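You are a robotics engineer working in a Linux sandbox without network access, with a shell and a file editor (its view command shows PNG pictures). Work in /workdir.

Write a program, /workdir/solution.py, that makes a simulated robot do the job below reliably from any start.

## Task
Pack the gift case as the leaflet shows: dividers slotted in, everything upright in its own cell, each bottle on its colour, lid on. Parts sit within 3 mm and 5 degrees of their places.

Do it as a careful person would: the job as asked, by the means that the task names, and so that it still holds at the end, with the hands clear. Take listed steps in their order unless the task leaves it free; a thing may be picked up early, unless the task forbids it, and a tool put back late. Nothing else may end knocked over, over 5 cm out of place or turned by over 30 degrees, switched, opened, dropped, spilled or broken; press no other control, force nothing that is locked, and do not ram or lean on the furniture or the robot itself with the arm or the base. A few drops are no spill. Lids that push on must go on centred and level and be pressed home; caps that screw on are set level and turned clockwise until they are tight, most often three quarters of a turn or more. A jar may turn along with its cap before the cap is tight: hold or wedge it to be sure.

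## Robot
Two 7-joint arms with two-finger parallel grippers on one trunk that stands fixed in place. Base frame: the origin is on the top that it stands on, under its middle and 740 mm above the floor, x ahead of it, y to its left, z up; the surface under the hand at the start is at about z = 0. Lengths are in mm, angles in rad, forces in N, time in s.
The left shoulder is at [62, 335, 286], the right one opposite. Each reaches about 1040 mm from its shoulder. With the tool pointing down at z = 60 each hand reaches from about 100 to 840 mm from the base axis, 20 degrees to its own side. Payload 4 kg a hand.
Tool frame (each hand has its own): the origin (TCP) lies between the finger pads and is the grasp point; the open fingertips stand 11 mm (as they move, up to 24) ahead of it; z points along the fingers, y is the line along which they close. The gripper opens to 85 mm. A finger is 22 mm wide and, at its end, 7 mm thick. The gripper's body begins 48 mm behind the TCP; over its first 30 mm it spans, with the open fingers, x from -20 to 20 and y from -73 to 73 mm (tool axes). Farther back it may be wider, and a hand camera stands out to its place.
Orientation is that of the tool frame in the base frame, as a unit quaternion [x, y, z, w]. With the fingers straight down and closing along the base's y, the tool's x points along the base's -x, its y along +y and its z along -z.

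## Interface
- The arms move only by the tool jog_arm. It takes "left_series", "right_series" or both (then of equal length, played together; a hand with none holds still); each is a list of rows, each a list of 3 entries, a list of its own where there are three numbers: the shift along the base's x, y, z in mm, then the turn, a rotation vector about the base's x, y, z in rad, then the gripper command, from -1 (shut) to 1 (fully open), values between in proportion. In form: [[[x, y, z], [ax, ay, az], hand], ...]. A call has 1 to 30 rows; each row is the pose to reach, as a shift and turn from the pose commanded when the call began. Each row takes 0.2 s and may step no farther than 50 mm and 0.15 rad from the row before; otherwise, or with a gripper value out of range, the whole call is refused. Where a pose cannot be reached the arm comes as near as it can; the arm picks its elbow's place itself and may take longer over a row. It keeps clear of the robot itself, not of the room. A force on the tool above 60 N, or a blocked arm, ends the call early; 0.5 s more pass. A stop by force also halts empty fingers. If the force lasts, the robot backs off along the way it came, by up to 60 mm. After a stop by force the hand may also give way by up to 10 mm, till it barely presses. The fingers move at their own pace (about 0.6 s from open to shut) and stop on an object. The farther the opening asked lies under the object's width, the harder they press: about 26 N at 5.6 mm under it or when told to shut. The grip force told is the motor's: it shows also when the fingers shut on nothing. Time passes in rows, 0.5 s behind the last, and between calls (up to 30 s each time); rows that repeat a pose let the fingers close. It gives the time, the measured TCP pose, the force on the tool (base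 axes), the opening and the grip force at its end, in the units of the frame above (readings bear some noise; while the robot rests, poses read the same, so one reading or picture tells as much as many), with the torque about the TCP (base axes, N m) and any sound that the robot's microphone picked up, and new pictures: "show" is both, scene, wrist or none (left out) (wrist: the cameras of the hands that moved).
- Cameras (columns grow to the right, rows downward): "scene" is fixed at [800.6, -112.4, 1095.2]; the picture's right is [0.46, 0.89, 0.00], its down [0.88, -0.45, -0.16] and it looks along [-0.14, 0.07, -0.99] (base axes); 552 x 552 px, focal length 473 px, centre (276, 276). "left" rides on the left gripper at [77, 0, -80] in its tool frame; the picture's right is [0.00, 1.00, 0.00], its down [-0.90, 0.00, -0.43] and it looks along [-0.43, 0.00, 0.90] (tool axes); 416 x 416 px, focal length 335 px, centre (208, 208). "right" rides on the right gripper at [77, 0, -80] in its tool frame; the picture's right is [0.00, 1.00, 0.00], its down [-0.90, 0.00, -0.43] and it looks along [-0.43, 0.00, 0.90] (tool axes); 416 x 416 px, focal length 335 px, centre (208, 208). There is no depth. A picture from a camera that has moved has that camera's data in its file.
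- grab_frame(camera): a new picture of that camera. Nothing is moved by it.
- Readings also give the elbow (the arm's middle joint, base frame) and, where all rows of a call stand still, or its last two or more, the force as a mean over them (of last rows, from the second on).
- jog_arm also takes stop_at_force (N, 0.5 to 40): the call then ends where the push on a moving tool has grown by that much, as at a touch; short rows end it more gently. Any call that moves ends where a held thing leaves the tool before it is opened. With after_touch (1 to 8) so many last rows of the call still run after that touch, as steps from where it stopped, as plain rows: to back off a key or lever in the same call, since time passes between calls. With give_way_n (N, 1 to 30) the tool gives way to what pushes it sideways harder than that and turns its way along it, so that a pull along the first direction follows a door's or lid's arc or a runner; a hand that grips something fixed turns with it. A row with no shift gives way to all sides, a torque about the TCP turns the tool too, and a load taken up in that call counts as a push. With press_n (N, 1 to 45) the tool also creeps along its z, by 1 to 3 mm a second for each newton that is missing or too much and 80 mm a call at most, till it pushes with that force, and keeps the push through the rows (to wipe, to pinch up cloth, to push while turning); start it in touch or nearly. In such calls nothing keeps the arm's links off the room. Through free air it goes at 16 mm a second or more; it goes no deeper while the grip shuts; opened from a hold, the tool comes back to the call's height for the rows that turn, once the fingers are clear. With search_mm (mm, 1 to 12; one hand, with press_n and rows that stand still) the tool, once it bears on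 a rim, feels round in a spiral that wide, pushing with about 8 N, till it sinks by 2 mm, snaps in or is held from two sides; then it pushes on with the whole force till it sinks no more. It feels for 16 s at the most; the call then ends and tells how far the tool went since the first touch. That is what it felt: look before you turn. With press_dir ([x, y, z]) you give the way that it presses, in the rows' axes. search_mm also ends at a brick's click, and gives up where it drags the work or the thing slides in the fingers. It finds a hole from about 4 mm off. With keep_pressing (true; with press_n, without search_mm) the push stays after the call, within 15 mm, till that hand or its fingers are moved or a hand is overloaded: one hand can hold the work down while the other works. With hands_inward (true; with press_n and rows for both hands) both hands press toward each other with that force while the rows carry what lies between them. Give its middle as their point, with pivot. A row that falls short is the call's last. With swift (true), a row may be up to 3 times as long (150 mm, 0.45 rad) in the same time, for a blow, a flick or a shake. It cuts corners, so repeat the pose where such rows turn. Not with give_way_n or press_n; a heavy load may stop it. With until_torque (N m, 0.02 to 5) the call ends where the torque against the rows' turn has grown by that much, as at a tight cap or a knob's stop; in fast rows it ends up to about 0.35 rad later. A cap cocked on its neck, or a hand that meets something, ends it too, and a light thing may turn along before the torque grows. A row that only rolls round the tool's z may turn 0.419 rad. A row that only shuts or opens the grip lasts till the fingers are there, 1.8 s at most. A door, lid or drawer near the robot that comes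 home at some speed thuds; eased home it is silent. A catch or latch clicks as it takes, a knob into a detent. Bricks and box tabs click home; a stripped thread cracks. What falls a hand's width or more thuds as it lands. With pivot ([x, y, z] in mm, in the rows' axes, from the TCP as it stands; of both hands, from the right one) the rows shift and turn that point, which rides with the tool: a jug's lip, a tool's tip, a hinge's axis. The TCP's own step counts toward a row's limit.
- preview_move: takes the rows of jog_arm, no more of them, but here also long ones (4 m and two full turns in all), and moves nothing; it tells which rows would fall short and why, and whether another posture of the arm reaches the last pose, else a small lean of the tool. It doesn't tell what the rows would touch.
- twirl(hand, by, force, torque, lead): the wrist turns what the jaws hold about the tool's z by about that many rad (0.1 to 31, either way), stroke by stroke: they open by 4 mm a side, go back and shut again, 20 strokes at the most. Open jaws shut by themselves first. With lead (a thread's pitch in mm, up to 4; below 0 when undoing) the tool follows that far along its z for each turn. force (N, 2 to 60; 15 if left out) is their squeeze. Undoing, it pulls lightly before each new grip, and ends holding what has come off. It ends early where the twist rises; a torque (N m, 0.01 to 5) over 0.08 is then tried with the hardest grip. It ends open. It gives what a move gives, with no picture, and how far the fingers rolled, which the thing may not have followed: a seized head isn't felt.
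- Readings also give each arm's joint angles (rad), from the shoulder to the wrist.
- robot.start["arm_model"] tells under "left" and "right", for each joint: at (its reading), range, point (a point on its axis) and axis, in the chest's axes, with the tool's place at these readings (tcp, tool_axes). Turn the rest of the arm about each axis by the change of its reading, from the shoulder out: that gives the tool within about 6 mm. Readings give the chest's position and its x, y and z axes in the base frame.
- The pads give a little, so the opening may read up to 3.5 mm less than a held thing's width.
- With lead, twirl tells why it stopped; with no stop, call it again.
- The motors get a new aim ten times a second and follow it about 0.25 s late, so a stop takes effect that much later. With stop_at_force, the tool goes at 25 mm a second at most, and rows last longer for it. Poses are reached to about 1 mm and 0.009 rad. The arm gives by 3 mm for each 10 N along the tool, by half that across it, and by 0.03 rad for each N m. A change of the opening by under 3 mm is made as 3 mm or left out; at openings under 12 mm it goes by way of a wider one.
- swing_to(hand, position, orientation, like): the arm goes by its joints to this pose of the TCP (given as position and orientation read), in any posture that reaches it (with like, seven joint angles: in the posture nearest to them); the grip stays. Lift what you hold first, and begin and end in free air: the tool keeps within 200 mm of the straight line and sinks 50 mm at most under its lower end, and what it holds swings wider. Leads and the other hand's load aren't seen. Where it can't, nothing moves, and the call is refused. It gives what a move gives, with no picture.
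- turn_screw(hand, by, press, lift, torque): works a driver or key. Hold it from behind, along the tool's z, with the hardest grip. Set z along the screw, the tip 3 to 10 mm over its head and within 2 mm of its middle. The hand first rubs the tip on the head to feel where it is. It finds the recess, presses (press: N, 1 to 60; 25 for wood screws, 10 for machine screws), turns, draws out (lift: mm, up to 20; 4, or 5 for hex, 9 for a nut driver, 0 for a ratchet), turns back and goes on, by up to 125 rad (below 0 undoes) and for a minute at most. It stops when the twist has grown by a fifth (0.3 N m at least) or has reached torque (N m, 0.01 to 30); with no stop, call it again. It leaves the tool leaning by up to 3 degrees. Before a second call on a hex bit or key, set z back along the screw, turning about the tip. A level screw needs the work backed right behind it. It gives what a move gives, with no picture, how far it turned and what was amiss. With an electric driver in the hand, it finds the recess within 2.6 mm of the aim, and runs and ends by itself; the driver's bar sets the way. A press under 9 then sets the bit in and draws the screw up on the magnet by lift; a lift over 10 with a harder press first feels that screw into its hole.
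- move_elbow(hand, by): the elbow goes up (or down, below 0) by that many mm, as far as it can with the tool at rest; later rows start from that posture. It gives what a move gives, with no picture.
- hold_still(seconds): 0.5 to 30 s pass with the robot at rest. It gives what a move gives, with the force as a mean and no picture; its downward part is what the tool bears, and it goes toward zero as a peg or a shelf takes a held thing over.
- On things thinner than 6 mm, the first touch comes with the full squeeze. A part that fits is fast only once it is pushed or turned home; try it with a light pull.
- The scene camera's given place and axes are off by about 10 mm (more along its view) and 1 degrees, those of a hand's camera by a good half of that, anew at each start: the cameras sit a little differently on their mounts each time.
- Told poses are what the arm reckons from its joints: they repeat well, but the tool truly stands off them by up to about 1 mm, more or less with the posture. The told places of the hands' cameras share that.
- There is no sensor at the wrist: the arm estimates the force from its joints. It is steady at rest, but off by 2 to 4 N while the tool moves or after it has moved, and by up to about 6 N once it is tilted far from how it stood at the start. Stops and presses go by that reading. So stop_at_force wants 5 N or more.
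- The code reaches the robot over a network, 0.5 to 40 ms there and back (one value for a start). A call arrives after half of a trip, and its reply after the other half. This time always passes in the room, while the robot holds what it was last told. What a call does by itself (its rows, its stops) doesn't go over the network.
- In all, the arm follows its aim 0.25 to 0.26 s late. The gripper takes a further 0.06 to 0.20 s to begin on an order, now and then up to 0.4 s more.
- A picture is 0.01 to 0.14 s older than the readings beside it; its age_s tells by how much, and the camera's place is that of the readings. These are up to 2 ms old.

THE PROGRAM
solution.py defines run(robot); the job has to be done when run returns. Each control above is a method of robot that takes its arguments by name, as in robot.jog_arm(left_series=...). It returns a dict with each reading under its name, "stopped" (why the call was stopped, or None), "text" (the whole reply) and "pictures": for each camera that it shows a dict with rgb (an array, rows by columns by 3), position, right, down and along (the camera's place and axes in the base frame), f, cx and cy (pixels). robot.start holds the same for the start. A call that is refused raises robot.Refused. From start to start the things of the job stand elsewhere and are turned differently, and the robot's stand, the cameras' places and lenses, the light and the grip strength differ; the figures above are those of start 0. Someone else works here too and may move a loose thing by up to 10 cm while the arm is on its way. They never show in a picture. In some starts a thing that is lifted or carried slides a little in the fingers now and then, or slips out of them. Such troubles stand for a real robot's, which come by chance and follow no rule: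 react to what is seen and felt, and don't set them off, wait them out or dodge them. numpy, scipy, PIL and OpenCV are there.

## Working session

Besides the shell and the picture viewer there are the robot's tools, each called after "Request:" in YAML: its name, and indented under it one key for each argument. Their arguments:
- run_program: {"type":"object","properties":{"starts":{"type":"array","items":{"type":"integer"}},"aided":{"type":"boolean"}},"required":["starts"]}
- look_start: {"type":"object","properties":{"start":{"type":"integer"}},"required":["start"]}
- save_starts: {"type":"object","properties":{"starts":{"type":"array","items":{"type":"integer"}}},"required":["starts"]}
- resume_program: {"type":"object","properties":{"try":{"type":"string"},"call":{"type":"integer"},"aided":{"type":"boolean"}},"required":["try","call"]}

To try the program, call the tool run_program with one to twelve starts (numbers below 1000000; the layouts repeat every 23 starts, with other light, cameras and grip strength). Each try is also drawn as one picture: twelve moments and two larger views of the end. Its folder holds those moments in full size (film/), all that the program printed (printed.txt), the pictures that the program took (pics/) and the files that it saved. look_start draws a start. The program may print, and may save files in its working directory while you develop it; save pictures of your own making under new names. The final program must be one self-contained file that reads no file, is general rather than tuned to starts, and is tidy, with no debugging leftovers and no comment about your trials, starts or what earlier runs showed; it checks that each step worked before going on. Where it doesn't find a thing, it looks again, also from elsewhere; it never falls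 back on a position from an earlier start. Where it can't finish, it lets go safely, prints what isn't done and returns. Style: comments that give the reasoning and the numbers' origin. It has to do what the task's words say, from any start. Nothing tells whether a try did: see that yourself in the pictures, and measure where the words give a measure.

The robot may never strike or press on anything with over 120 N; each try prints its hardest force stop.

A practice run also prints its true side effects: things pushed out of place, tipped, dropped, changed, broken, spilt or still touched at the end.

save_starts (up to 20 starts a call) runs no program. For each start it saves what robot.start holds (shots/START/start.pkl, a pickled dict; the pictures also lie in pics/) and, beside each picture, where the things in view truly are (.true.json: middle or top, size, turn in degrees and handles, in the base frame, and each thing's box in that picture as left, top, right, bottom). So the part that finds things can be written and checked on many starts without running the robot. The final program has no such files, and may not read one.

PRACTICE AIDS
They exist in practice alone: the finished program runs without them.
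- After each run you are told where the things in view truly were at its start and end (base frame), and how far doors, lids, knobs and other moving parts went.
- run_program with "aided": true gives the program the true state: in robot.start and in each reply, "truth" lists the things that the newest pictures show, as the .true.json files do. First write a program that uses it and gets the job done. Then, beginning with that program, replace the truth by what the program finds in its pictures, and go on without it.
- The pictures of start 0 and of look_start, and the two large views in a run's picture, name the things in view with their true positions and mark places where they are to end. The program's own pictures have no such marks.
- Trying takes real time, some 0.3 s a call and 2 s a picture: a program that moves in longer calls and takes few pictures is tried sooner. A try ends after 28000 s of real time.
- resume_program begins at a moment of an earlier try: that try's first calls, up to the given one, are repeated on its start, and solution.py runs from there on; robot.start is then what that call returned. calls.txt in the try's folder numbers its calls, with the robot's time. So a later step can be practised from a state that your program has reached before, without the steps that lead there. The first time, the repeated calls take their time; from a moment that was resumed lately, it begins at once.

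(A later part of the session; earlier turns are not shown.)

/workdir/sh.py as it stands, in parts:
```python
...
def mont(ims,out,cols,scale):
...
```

View /workdir/v/a.png

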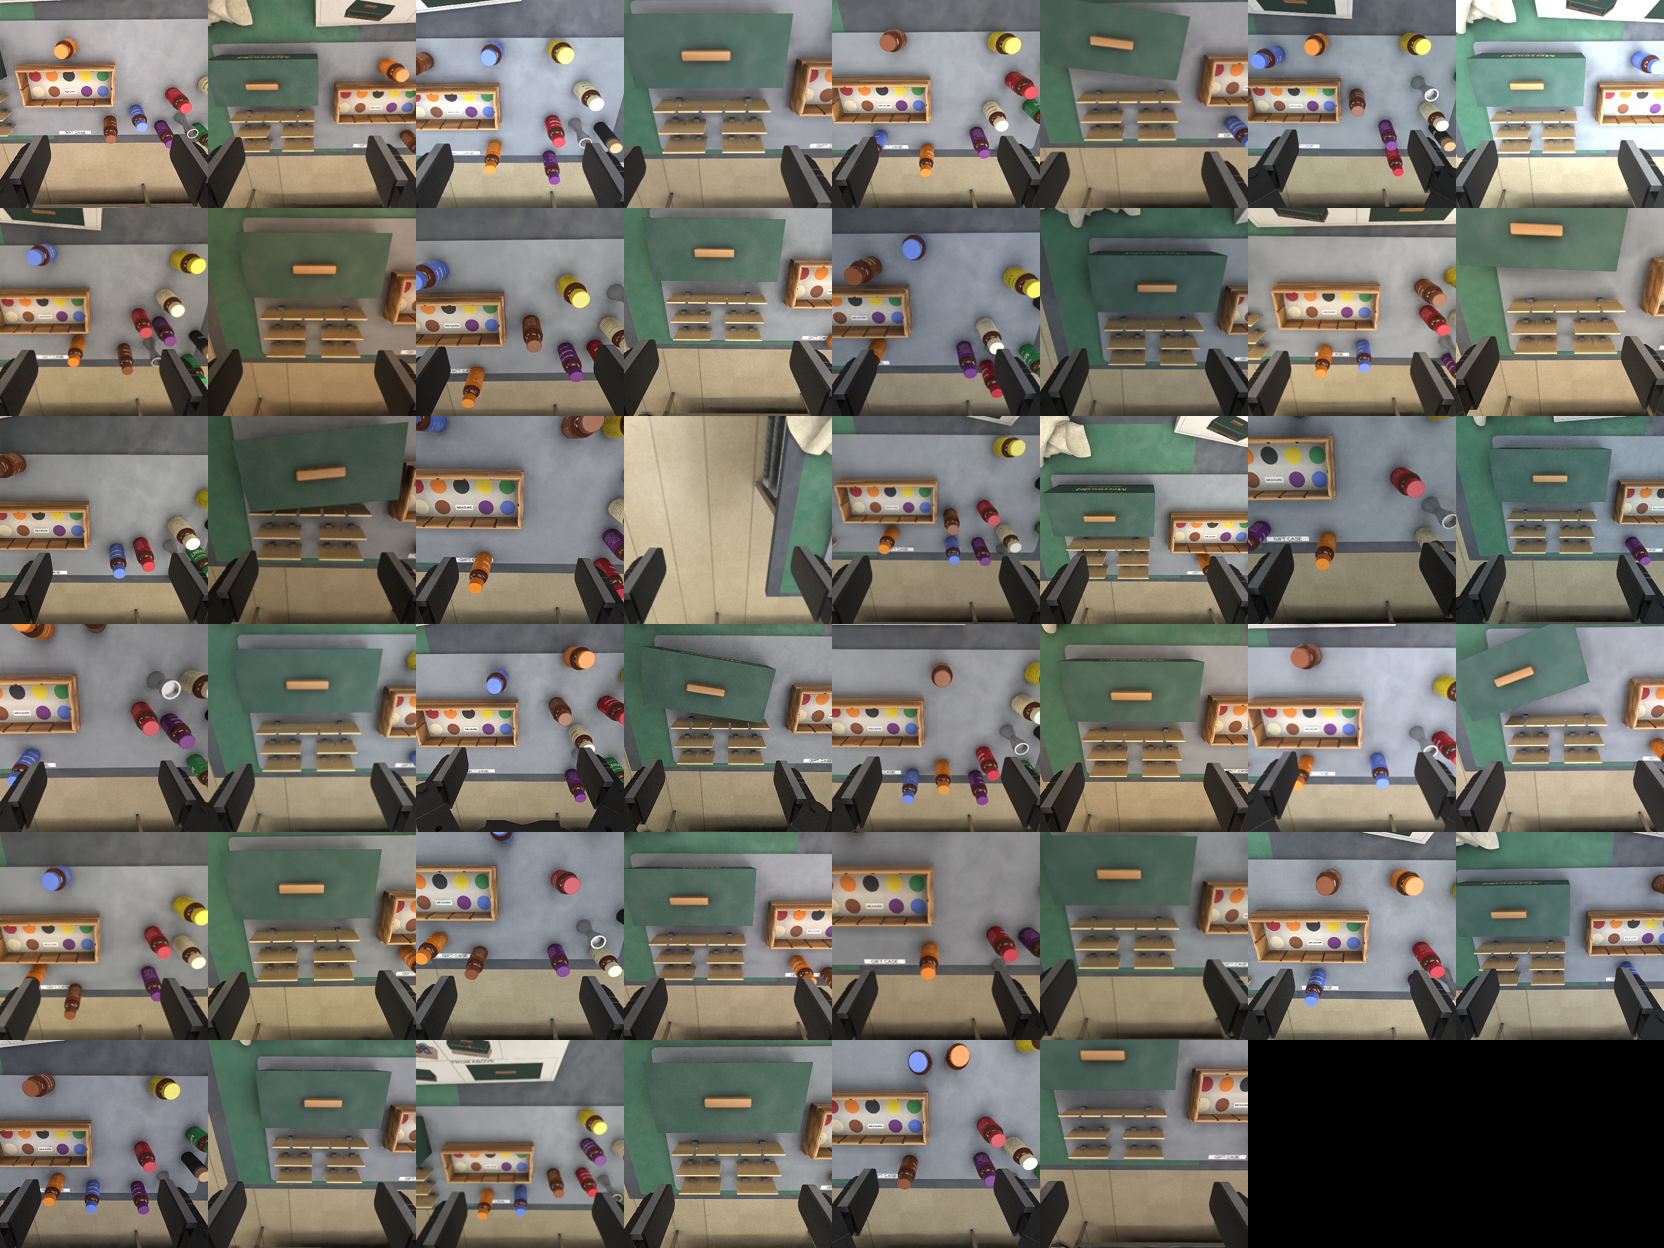

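```bash
cd /workdir && ls -la && cat aided1.py && cat geo.py
```

```text
total 76
drwxr-xr-x  7 agent agent 4096 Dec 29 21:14 .
drwxr-xr-x 22 root  root  4096 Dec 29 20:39 ..
-rw-r--r--  1 agent agent 6027 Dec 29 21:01 aided0.py
-rw-r--r--  1 agent agent 7278 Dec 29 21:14 aided1.py
-rw-r--r--  1 agent agent 3120 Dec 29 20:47 ba0.py
-rw-r--r--  1 agent agent 1223 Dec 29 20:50 geo.py
-rw-r--r--  1 agent agent  534 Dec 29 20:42 montage.py
-rw-r--r--  1 agent agent  140 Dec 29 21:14 mot.py
drwxr-xr-x  2 agent agent 4096 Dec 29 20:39 pics
drwxr-xr-x 14 agent agent 4096 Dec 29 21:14 runs
-rw-r--r--  1 agent agent  421 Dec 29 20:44 sh.py
drwxr-xr-x 25 agent agent 4096 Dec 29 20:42 shots
-rw-r--r--  1 agent agent 4225 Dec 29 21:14 solution.py
drwxr-xr-x  3 agent agent 4096 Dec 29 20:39 start0
drwxr-xr-x  2 agent agent 4096 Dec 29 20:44 v
import numpy as np, pickle
from scipy.spatial.transform import Rotation as Rot
np.set_printoptions(precision=1,suppress=True,linewidth=200)
DOWN = Rot.from_quat([0,1,0,0])
def ori(yaw, pitch=0.0):
    return Rot.from_euler('z', yaw) * Rot.from_euler('y', pitch) * DOWN
SH={'left':np.array([62,335.]),'right':np.array([62,-335.])}
LOG=[]
class Arm:
    def __init__(s, robot, side):
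        s.r=robot; s.side=side; s.o=robot.start
        s.p=np.array(robot.start[side+'_position'],float)
        s.R=Rot.from_quat(robot.start[side+'_orientation'])
        s.g=1.0; s.yaw=0
    @property
    def pos(s): return np.array(s.o[s.side+'_position'])
    @property
    def rot(s): return Rot.from_quat(s.o[s.side+'_orientation'])
    def go(s,p=None,yaw=None,w=None,show=None,extra=0,step=40,tag='',pitch=0,**kw):
        p=s.p if p is None else np.array(p,float)
        yaw=s.yaw if yaw is None else yaw
        if w is not None: s.g=max(-1,min(1,w/42.5-1))
        d=p-s.p
        err=(ori(yaw,pitch)*(Rot.from_euler('z',yaw-s.yaw)*s.R).inv()).as_rotvec()
        n=max(1,int(np.ceil(max(np.linalg.norm(d)/step,(abs(yaw-s.yaw)+np.linalg.norm(err))/0.14))))
        p0,R0,y0=s.p,s.R,s.yaw
        P=[(p0+d*(k+1)/n,Rot.from_rotvec(err*(k+1)/n)*Rot.from_euler('z',(yaw-y0)*(k+1)/n)*R0) for k in range(n)]
        P+=P[-1:]*extra
        while P:
            m=min(len(P),20 if abs(yaw-y0)>2.5 else 30)
            rows=[[list(q-s.p),list((r*s.R.inv()).as_rotvec()),s.g] for q,r in P[:m]]
            a={s.side+'_series':rows}
            if show and len(P)==m: a['show']=show
            s.o=o=s.r.jog_arm(**a,**kw)
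            s.p,s.R=P[m-1]; P=P[m:]
            if o['stopped']: break
        s.yaw=yaw
        e=(s.rot*s.R.inv()).as_rotvec()
        print(tag,s.side[0],o['t'],s.p,s.pos-s.p,e*1000,'F',o[s.side+'_force'],'w',o[s.side+'_width'],o[s.side+'_grip_force'],o['stopped'] or '',[l for l in o['text'].split('\n') if 'sound' in l or 'short' in l[:60] and 'divider' not in l] or '')
        if o['stopped'] or np.linalg.norm(s.pos-s.p)>2.5: s.p=s.pos
        if show: LOG.append((tag,s.side,dict(o)))
        return o
def run(robot):
    L=Arm(robot,'left'); R=Arm(robot,'right')
    K={}
    def upd(o):
        for t in o.get('truth',[]):
            if 'short' in t['name']: continue
            if t['name'] in K and np.linalg.norm(np.array(K[t['name']]['centre'])-t['centre'])>4 and not (cur[0] and cur[0] in t['name']): print('   MOVED',o.get('t'),t['name'],K[t['name']]['centre'],t['centre'],t['yaw'],t['tilt'])
            K[t['name']]=t
    cur=[None]
    upd(robot.start)
    T=robot.start['truth']
    def get(n): return [t for k,t in K.items() if n in k][0]
    def held(a,n,tag,o):
        upd(o)
        c=[t for t in o['truth'] if n in t['name']]
        if not c:
            o=robot.grab_frame(camera='scene'); upd(o); c=[t for t in o['truth'] if n in t['name']]
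        if not c: print('   held',n,'not seen'); return
        t=min(c,key=lambda t:np.linalg.norm(t['centre']-a.pos))
        print('   held',tag,n,a.rot.inv().apply(t['centre']-a.pos),t['centre'],t['yaw'],t['tilt'])
    ld=np.array(get('long')['centre']); C=ld[:2]+[-35,290]
    H=np.pi/2
    def view(a,yaw,h,pitch=0):
        Rr=ori(yaw,pitch)
        cam=Rr.apply([77,0,-80]); al=Rr.apply([-0.4314,0,0.9022]); dn=Rr.apply([-0.9022,0,-0.4314])
        al=al-0.1*dn
        a.go(np.r_[C,14]-al*(h/-al[2])-cam,yaw,pitch=pitch,show='wrist',tag='cal')
    try:
        for y in (500,300,100): L.go([470,y,340],pitch=0.2,show='wrist',tag='survey')
        L.go([480,380,330])
        for y in (-500,-300,-100): R.go([470,y,340],pitch=0.2,show='wrist',tag='survey')
        for a,sg in ((R,-1),(L,1)):
            for yaw,h,pitch in [(0,260,0.25),(H,290,0),(2*H,260,0.25),(1.5*H,250,-0.1),(H/2,250,0)]: view(a,sg*yaw,h,pitch)
            a.go([480,sg*380,330],0)
        R.go([610,-20+ld[1],230],-H,show='wrist',tag='rack')
        def pick(a,n,c,yaw,w,zg,zup):
            cur[0]=None
            for k in range(4):
                if n!='short':
                    t=get(n); c=np.array(t['centre'][:2])
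                    if n=='lid': yaw=np.radians(t['yaw']%180-180)
                    if t['tilt']>10: print('TIPPED',n,t); return False
                o=a.go([*c,max(200,zg+100)],yaw,w=w,show='wrist',tag=n+' pre'); upd(o)
                if n!='short' and np.linalg.norm(get(n)['centre'][:2]-c)>2: continue
                o=a.go([*c,zg+(58 if 'sh' in n or 'long' in n else 25)],show='wrist',tag=n+' near'); upd(o)
                if n!='short' and np.linalg.norm(get(n)['centre'][:2]-c)>2: continue
                a.go([*c,zg],step=15); cur[0]=n; o=a.go(w=0,extra=2,show='wrist',tag=n+' grip'); held(a,n,'grip',o)
                o=a.go([*c,zup],step=25,show='wrist',tag=n+' up'); held(a,n,'up',o)
                if o[a.side+'_width']>1.5: return True
                print('LOST',n); o=a.go([*c,zup],w=w,show='wrist',tag=n+' lost'); held(a,n,'lost',o)
            return False
        if pick(R,'long',ld[:2],-H,16,72,200):
            o=R.go([*C,200]); o=R.go([*C,135],show='wrist',tag='long over');  held(R,'long','over',o)
            R.go([*C,110],step=1,stop_at_force=6,tag='enter'); R.go([*C,77],step=2,stop_at_force=10,tag='seat')
            R.go(w=16,extra=2); o=R.go([*C,200],show='wrist',tag='long done'); held(R,'long','end',o)
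        for d,dy in zip([ld[:2]+d for d in ([100,-65],[100,65],[50,-65],[50,65])],(67.5,22.5,-22.5,-67.5)):
            if not pick(R,'short',d+[0,-16],-H,16,72,200): continue
            t=C+[15.6,dy]
            R.go([*t,200],0); o=R.go([*t,142],show='wrist',tag='short over');  held(R,'short','over',o)
            R.go([*t,112],step=1,stop_at_force=6,tag='enter'); R.go([*t,77],step=2,stop_at_force=10,tag='seat')
            R.go(w=16,extra=2); o=R.go([*t,200],show='wrist',tag='short done'); held(R,'short','end',o)
        R.go([450,-380,330],0)
        items=[('measure',1,0,86),('tube',-1,0,90),('mint',-1,2,94),('lemon',-1,1,94),('ginger',-1,-1,94),('cherry',-1,-2,94),('lavender',1,2,94),('elder',1,1,94),('cinnamon',1,-1,94),('vanilla',1,-2,94)]
        for n,i,j,h in items:
            c=get(n)['centre'][:2]; t=C+[22.5*i,45*j]
            a=min((L,R),key=lambda a:max(np.linalg.norm(c-SH[a.side]),np.linalg.norm(t-SH[a.side])))
            sg=1 if a is L else -1
            if a is R: L.go([480,380,230])
            zg=8+h-15+22
            if pick(a,n,c,sg*H/2,46,zg,zg+115):
                a.go([*t,zg+115]); o=a.go([*t,zg+72],show='wrist',tag=n+' over'); held(a,n,'over',o)
                a.go([*t,zg+45],step=1,stop_at_force=6,tag='enter'); o=a.go([*t,zg+5],step=2,stop_at_force=8,tag='seat')
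                a.go(w=36,extra=2); o=a.go([*t,200],show='wrist',tag=n+' done'); held(a,n,'end',o)
            if a is R: a.go([450,-380,330],0)
        L.go([480,380,330],0)
        if pick(R,'lid',None,0,40,112,235):
            R.go([*C,235],-H); o=R.go([*C,176],step=8,show='wrist',tag='lid over'); held(R,'lid','over',o)
            R.go([*C,146],step=1,stop_at_force=8,tag='enter'); R.go([*C,130],step=1,stop_at_force=15,tag='seat')
            R.go(w=40,extra=2); o=R.go([*C,250],show='wrist',tag='lid done'); held(R,'lid','end',o)
        R.go([450,-380,330],0)
    finally:
        pickle.dump(LOG,open('log.pkl','wb'))
import pickle,numpy as np,cv2
from scipy.spatial.transform import Rotation as Rot
np.set_printoptions(precision=2,suppress=True,linewidth=200)
M=np.array([[0,1,0],[-0.9022,0,-0.4314],[-0.4314,0,0.9022]]).T
MOUNT={'left':np.array([-3.928,0.982,-1.04,-0.003,-0.004,0.010]),'right':np.array([6.072,1.301,-1.118,0.003,-0.007,0.012])}
class Cam:
    def __init__(s,o,side):
        c=o['pictures'][side]; m=MOUNT[side]
        Rc=Rot.from_matrix(np.array([c['right'],c['down'],c['along']]).T).as_matrix()
        p=np.array(o[side+'_position'])+Rc@M.T@np.array([77,0,-80.])
        s.R=Rc@Rot.from_rotvec(m[3:]).as_matrix(); s.t=p+Rc@m[:3]; s.f=c['f']; s.rgb=c['rgb']
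    def proj(s,P):
        q=(np.array(P,float)-s.t)@s.R; return q[...,:2]/q[...,2:]*s.f+207.5
    def rect(s,o,a,b,w,h,res):
        u,v=np.meshgrid(np.arange(0,w,1/res),np.arange(0,h,1/res))
        P=np.array(o)+u[...,None]*np.array(a)+v[...,None]*np.array(b)
        uv=s.proj(P).astype(np.float32)
        return cv2.remap(s.rgb,uv[...,0],uv[...,1],cv2.INTER_CUBIC)
def grid(im,res,step=10):
    im=im.copy()
    for x in range(0,im.shape[1],step*res): im[::3,x]=(0,255,255)
    for y in range(0,im.shape[0],step*res): im[y,::3]=(0,255,255)
    return im
```

```bash
cd /workdir && cat ba0.py && cat sh.py && ls runs runs/008_start1 shots/0 shots/0/pics
```

```text
import pickle,numpy as np,cv2
from scipy.spatial.transform import Rotation as Rot
from scipy.optimize import least_squares
from scipy.ndimage import map_coordinates, gaussian_filter
np.set_printoptions(precision=3,suppress=True,linewidth=200)
S=pickle.load(open('runs/005_start0/shots.pkl','rb'))
def camRt(o,side,m,mode):
    c=o['pictures'][side]
    Rc=np.array([c['right'],c['down'],c['along']]).T
    Rc=Rot.from_matrix(Rc).as_matrix()
    p=c['position']
    if mode:
        M=np.array([[0,1,0],[-0.9022,0,-0.4314],[-0.4314,0,0.9022]]).T
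        p=np.array(o[side+'_position'])+Rc@M.T@np.array([77,0,-80.])
    return Rc@Rot.from_rotvec(m[3:6]).as_matrix(),p+Rc@m[:3]
def proj(Rt,P,f,k=0):
    R,t=Rt; q=(P-t)@R; x=q[...,:2]/q[...,2:]
    x=x*(1+k*(x**2).sum(-1,keepdims=True))
    return x*f+207.5
cells=[(i,j) for i in (-1,1) for j in range(-2,3) if (i,j)!=(1,0)]
th=np.linspace(0,2*np.pi,48,endpoint=False)
def circ(x,sc=1):
    cx,cy,z,yaw,px,py,r=x
    out=[]
    for i,j in cells:
        c=np.array([i*px/2,j*py]); c=np.array([[np.cos(yaw),-np.sin(yaw)],[np.sin(yaw),np.cos(yaw)]])@c+[cx,cy]
        out.append(np.c_[c[0]+sc*r*np.cos(th),c[1]+sc*r*np.sin(th),np.full(len(th),z)])
    return np.concatenate(out)
def measure(img,uv,n,rng):
    s=np.arange(-rng,rng+.01,0.25)
    pts=uv[:,None]+s[None,:,None]*n[:,None]
    prof=np.stack([map_coordinates(img[...,c],[pts[...,1],pts[...,0]],order=1,mode='nearest') for c in range(3)],-1)
    g=np.linalg.norm(prof[:,4:]-prof[:,:-4],axis=-1); s=s[2:-2]
    k=g.argmax(1); ok=(k>1)&(k<len(s)-2)&(uv>3).all(1)&(uv<412).all(1)
    k=np.clip(k,2,len(s)-3); I=np.arange(len(k))
    a,b,c=g[I,k-2],g[I,k],g[I,k+2]
    d=s[k]+0.5*np.clip(0.5*(a-c)/(a-2*b+c-1e-9),-1,1)
    return d,ok&(b>8)
for mode in (0,1):
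  for side in ('left','right'):
    V=[S[f'{side}{k}'] for k in range(10)]
    if mode==0:
        M=np.array([[0,1,0],[-0.9022,0,-0.4314],[-0.4314,0,0.9022]]).T
        print(np.array([camRt(o,side,np.zeros(6),0)[1]-camRt(o,side,np.zeros(6),1)[1] for o in V]).T)
    imgs=[gaussian_filter(o['pictures'][side]['rgb'].astype(float),(0.7,0.7,0)) for o in V]
    x=np.r_[520,-20,14,0,45,45,16, np.zeros(6),334.8,0]
    for rng in (16,12,8,5,3,2.5,2.5):
        obs=[]
        for o,im in zip(V,imgs):
            Rt=camRt(o,side,x[7:13],mode)
            uv=proj(Rt,circ(x[:7]),x[13],x[14]); u2=proj(Rt,circ(x[:7],1.01),x[13],x[14])
            tg=uv.reshape(9,48,2); tg=(np.roll(tg,1,1)-np.roll(tg,-1,1)).reshape(-1,2); n=np.c_[tg[:,1],-tg[:,0]]; n/=np.linalg.norm(n,axis=1,keepdims=True)
            d,ok=measure(im,uv,n,rng)
            obs.append((uv+d[:,None]*n,n,ok))
        def res(x,split=False):
            r=[((proj(camRt(o,side,x[7:13],mode),circ(x[:7]),x[13],x[14])-p)*n).sum(1)[ok] for o,(p,n,ok) in zip(V,obs)]
            if split: return r
            return np.concatenate(r+[[(x[13]-334.8)*(100 if rng>3 else .01),x[14]*(1e5 if rng>3 else 1)]])
        x=least_squares(res,x,loss='cauchy',f_scale=rng/6,x_scale=np.r_[1,1,1,.01,1,1,1,1,1,1,.01,.01,.01,1,.01]).x
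    print(mode,side,x,[round(float(np.median(abs(r))),2) for r in res(x,True)])
import pickle,sys
from PIL import Image
def mont(ims,out,cols,scale):
    ims=[Image.fromarray(i) for i in ims]
    w=int(max(i.width for i in ims)*scale);h=int(max(i.height for i in ims)*scale)
    rows=(len(ims)+cols-1)//cols
    M=Image.new('RGB',(w*cols,h*rows))
    for k,i in enumerate(ims):
        M.paste(i.resize((int(i.width*scale),int(i.height*scale)),Image.BICUBIC),((k%cols)*w,(k//cols)*h))
    M.save(out)
runs:
003_start4
004_start0
005_start0
006_start0
007_start0
008_start1
008_start18
008_start2
008_start3
008_start6
008_start8
009_start1

runs/008_start1:
calls.txt
film
film.png
log.pkl
pics
printed.txt
solution.py

shots/0:
pics
start.pkl

shots/0/pics:
000_left.json
000_left.png
000_left.true.json
000_right.json
000_right.png
000_right.true.json
000_scene.json
000_scene.png
000_scene.true.json
```

```bash
cd /workdir && cat > ld.py <<'E'
import pickle,numpy as np
def load(n): return pickle.load(open(f'/workdir/runs/{n}/log.pkl','rb'))
E
python -c "
from ld import *
from sh import mont
L=load('008_start1')
print([(i,t,s) for i,(t,s,o) in enumerate(L)])
ims=[o['pictures'][s]['rgb'] for t,s,o in L[:17]]
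mont(ims[:12],'v/a.png',4,1)
"; cat shots/0/pics/000_scene.true.json | head -c 3000
```

```text
[(0, 'survey', 'left'), (1, 'survey', 'left'), (2, 'survey', 'left'), (3, 'survey', 'right'), (4, 'survey', 'right'), (5, 'survey', 'right'), (6, 'cal', 'right'), (7, 'cal', 'right'), (8, 'cal', 'right'), (9, 'cal', 'right'), (10, 'cal', 'right'), (11, 'cal', 'left'), (12, 'cal', 'left'), (13, 'cal', 'left'), (14, 'cal', 'left'), (15, 'cal', 'left'), (16, 'rack', 'right'), (17, 'long pre', 'right'), (18, 'long near', 'right'), (19, 'long grip', 'right'), (20, 'long up', 'right'), (21, 'long over', 'right'), (22, 'long done', 'right'), (23, 'short pre', 'right'), (24, 'short near', 'right'), (25, 'short grip', 'right'), (26, 'short up', 'right'), (27, 'short over', 'right'), (28, 'short done', 'right'), (29, 'short pre', 'right'), (30, 'short near', 'right'), (31, 'short grip', 'right'), (32, 'short up', 'right'), (33, 'short over', 'right'), (34, 'short done', 'right'), (35, 'short pre', 'right'), (36, 'short near', 'right'), (37, 'short grip', 'right'), (38, 'short up', 'right'), (39, 'short over', 'right'), (40, 'short done', 'right'), (41, 'short pre', 'right'), (42, 'short near', 'right'), (43, 'short grip', 'right'), (44, 'short up', 'right'), (45, 'short over', 'right'), (46, 'short done', 'right'), (47, 'measure pre', 'left'), (48, 'measure near', 'left'), (49, 'measure grip', 'left'), (50, 'measure up', 'left'), (51, 'measure over', 'left'), (52, 'measure done', 'left'), (53, 'tube pre', 'left'), (54, 'tube near', 'left'), (55, 'tube grip', 'left'), (56, 'tube up', 'left'), (57, 'tube over', 'left'), (58, 'tube done', 'left'), (59, 'mint pre', 'left'), (60, 'mint near', 'left'), (61, 'mint grip', 'left'), (62, 'mint up', 'left'), (63, 'mint over', 'left'), (64, 'mint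 done', 'left'), (65, 'lemon pre', 'left'), (66, 'lemon near', 'left'), (67, 'lemon grip', 'left'), (68, 'lemon up', 'left'), (69, 'lemon over', 'left'), (70, 'lemon done', 'left'), (71, 'ginger pre', 'left'), (72, 'ginger near', 'left'), (73, 'ginger grip', 'left'), (74, 'ginger up', 'left'), (75, 'ginger over', 'left'), (76, 'ginger done', 'left'), (77, 'cherry pre', 'left'), (78, 'cherry near', 'left'), (79, 'cherry grip', 'left'), (80, 'cherry up', 'left'), (81, 'cherry over', 'left'), (82, 'cherry done', 'left'), (83, 'lavender pre', 'left'), (84, 'lavender near', 'left'), (85, 'lavender grip', 'left'), (86, 'lavender up', 'left'), (87, 'lavender over', 'left'), (88, 'lavender done', 'left'), (89, 'elder pre', 'left'), (90, 'elder near', 'left'), (91, 'elder grip', 'left'), (92, 'elder up', 'left'), (93, 'elder over', 'left'), (94, 'elder done', 'left'), (95, 'cinnamon pre', 'right'), (96, 'cinnamon near', 'right'), (97, 'cinnamon grip', 'right'), (98, 'cinnamon up', 'right'), (99, 'cinnamon over', 'right'), (100, 'cinnamon done', 'right'), (101, 'vanilla pre', 'left'), (102, 'vanilla near', 'left'), (103, 'vanilla grip', 'left'), (104, 'vanilla up', 'left'), (105, 'vanilla over', 'left'), (106, 'vanilla done', 'left'), (107, 'lid pre', 'right'), (108, 'lid near', 'right'), (109, 'lid grip', 'right'), (110, 'lid up', 'right'), (111, 'lid over', 'right'), (112, 'lid done', 'right')]
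{"time_s": 0.0, "things": [{"name": "long divider", "centre": [560.0, -320.0, 36.0], "size": [227.0, 3.0, 56.0], "yaw": 90.0, "tilt": 0, "foot_top_z": [8.0, 64.0], "box": [81, 276, 183, 327]}, {"name": "short divider", "centre": [660.0, -385.0, 36.0], "size": [92.0, 3.0, 56.0], "yaw": 90.0, "tilt": 0, "foot_top_z": [8.0, 64.0], "box": [101, 346, 148, 368]}, {"name": "short divider", "centre": [660.0, -255.0, 36.0], "size": [92.0, 3.0, 56.0], "yaw": 90.0, "tilt": 0, "foot_top_z": [8.0, 64.0], "box": [158, 318, 201, 340]}, {"name": "short divider", "centre": [610.0, -385.0, 36.0], "size": [92.0, 3.0, 56.0], "yaw": 90.0, "tilt": 0, "foot_top_z": [8.0, 64.0], "box": [91, 325, 139, 347]}, {"name": "short divider", "centre": [610.0, -255.0, 36.0], "size": [92.0, 3.0, 56.0], "yaw": 90.0, "tilt": 0, "foot_top_z": [8.0, 64.0], "box": [148, 297, 191, 320]}, {"name": "cherry gift bottle", "centre": [558.0, 254.0, 55.0], "size": [39.0, 39.0, 94.0], "yaw": 67.0, "tilt": 0, "foot_top_z": [8.0, 102.0], "box": [351, 171, 374, 199]}, {"name": "ginger gift bottle", "centre": [429.0, -22.0, 55.0], "size": [39.0, 39.0, 94.0], "yaw": 122.0, "tilt": 0, "foot_top_z": [8.0, 102.0], "box": [219, 175, 238, 203]}, {"name": "lemon gift bottle", "centre": [448.0, 366.0, 55.0], "size": [39.0, 39.0, 94.0], "yaw": -41.0, "tilt": 0, "foot_top_z": [8.0, 102.0], "box": [370, 107, 394, 139]}, {"name": "mint gift bottle", "centre": [673.0, 348.0, 55.0], "size": [39.0, 39.0, 94.0], "yaw": -170.0, "tilt": 0, "foot_top_z": [8.0, 102.0], "box": [411, 197, 438, 223]}, {"name": "vanilla gift bottle", "centre": [528.0, 339.0, 55.0], "size": [39.0, 39.0, 94.0], "yaw": -38.0, "tilt": 0, "foot_top_z": [8.0, 102.0], "box": [377, 142, 401, 172]}, {"name": "cinnamon gift bottle", "centre": [646.0, 80.0, 55.0], "size": [39.0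, 39.0, 94.0], "yaw": -148.0, "tilt": 0, "foot_top_z": [8.0, 102.0], "box": [303, 242, 323, 265]}, {"name": "elderberry gift bottle", "centre": [663.0, 236.0, 55.0], "size": [39.0, 39.0, 94.0], "yaw": 177.0, "tilt": 0, "foot_top_z": [8.0, 102.0], "box": [367, 216, 391, 241]}, {"name": "lavender gift bottle", "centre": [610.0, 156.0, 55.0], "size": [39.0, 39.0, 94.0], "yaw": -48.0, "tilt": 0, "foot_top_z": [8.0, 102.0], "box": [325, 211, 346, 237]}, {"name": "recipe tube", "centre": [608.0, 398.0, 53.0], "size": [34.0, 34.0, 90.0], "yaw": -91.0, "tilt": 0, "foot_top_z": [8.0, 98.0], "box": [416, 162, 442, 189]}, {"name": "bar measure", "centre": [635.0, 290.0, 51.0], "size": [36.0, 36.0, 86.0], "yaw": 90.0, "tilt": 0, "foot_top_z": [8.0, 94.0], "box": [381, 195, 405, 220]}, {"name": "gift case lid", "centre": [450.0, -320.0, 56.0], "size": [244.0, 109.0, 96.0], "yaw": 90.0, "tilt": 0, "foot_top_z": [8.0, 104.0], "box": [42, 207, 176, 306]}]}
```

View /workdir/v/a.png

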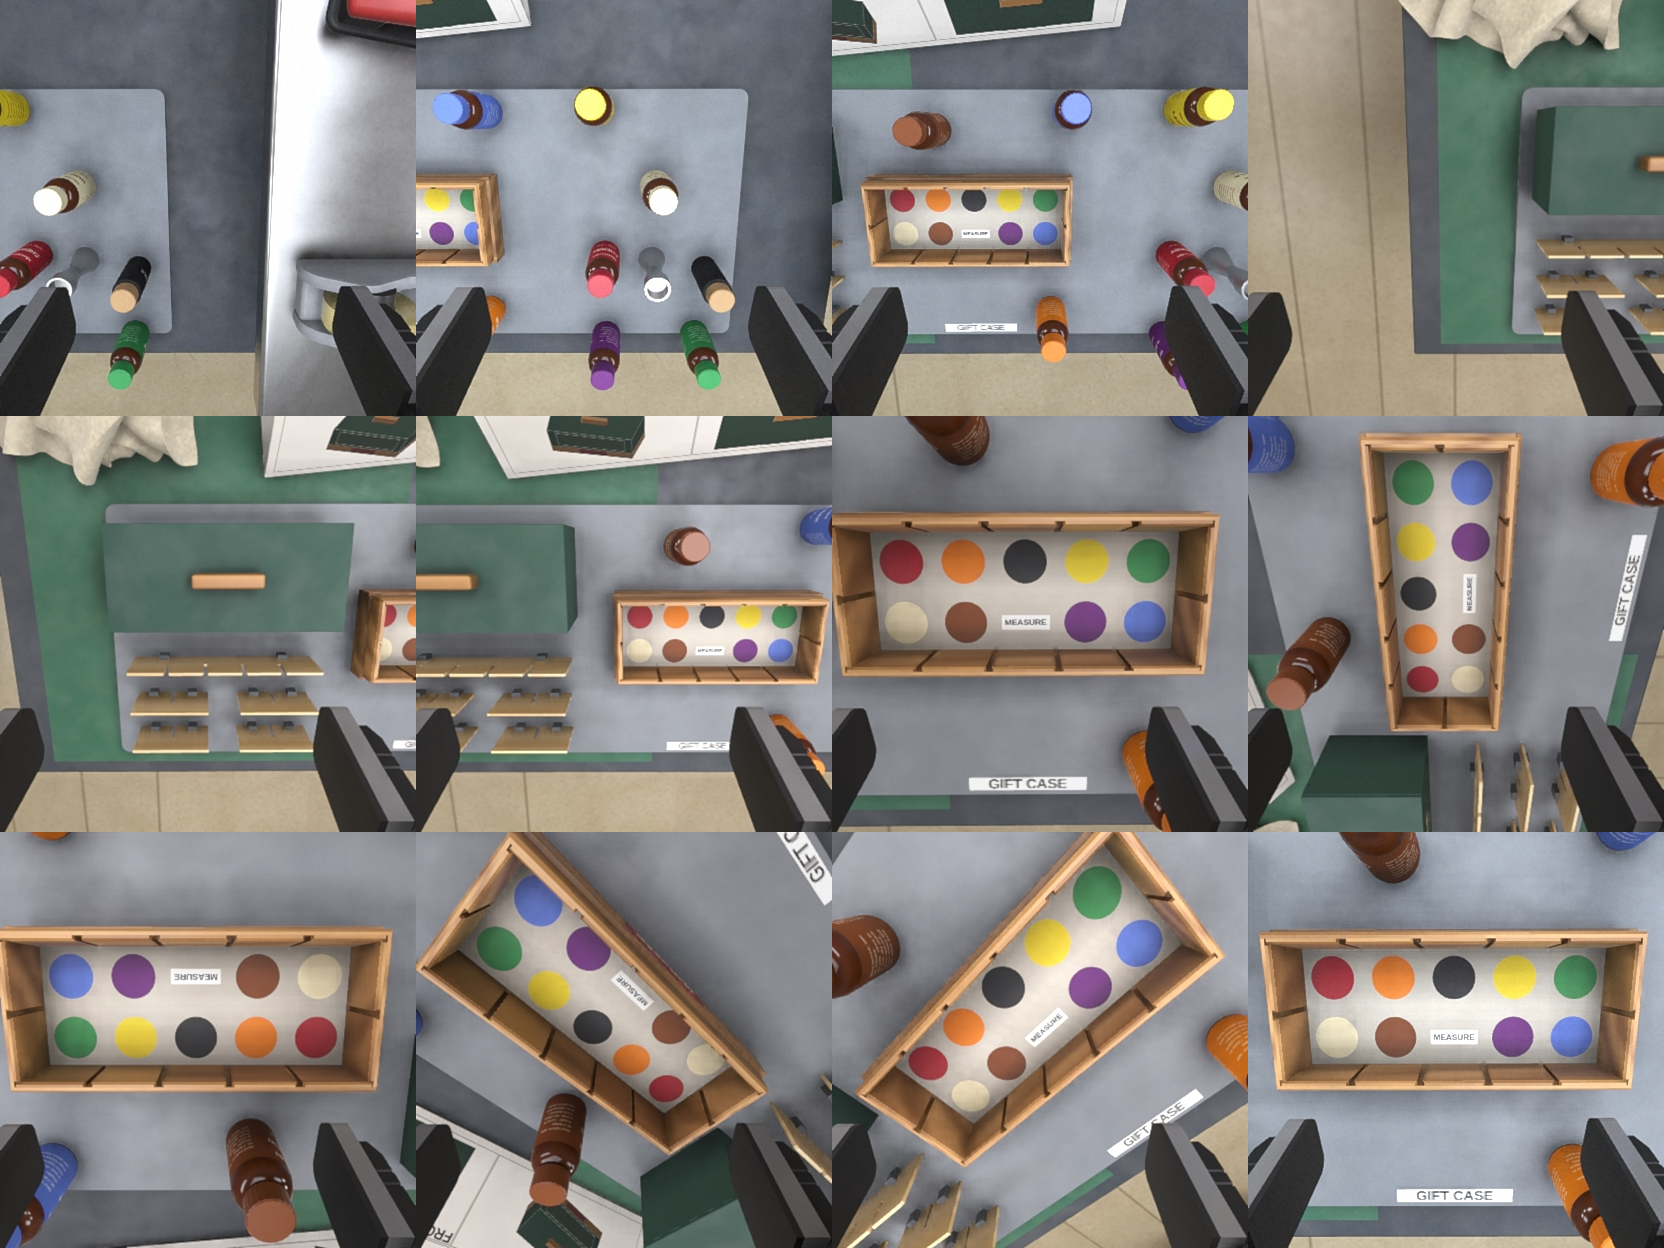

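```bash
cd /workdir && python -c "
from ld import *
from sh import mont
L=load('008_start1')
ims=[L[i][2]['pictures'][L[i][1]]['rgb'] for i in (16,17,18,20,21,22,23,26,27,45,46,59,63,64,107,111)]
mont(ims,'v/a.png',4,1)
"
```

```text
(no output)
```

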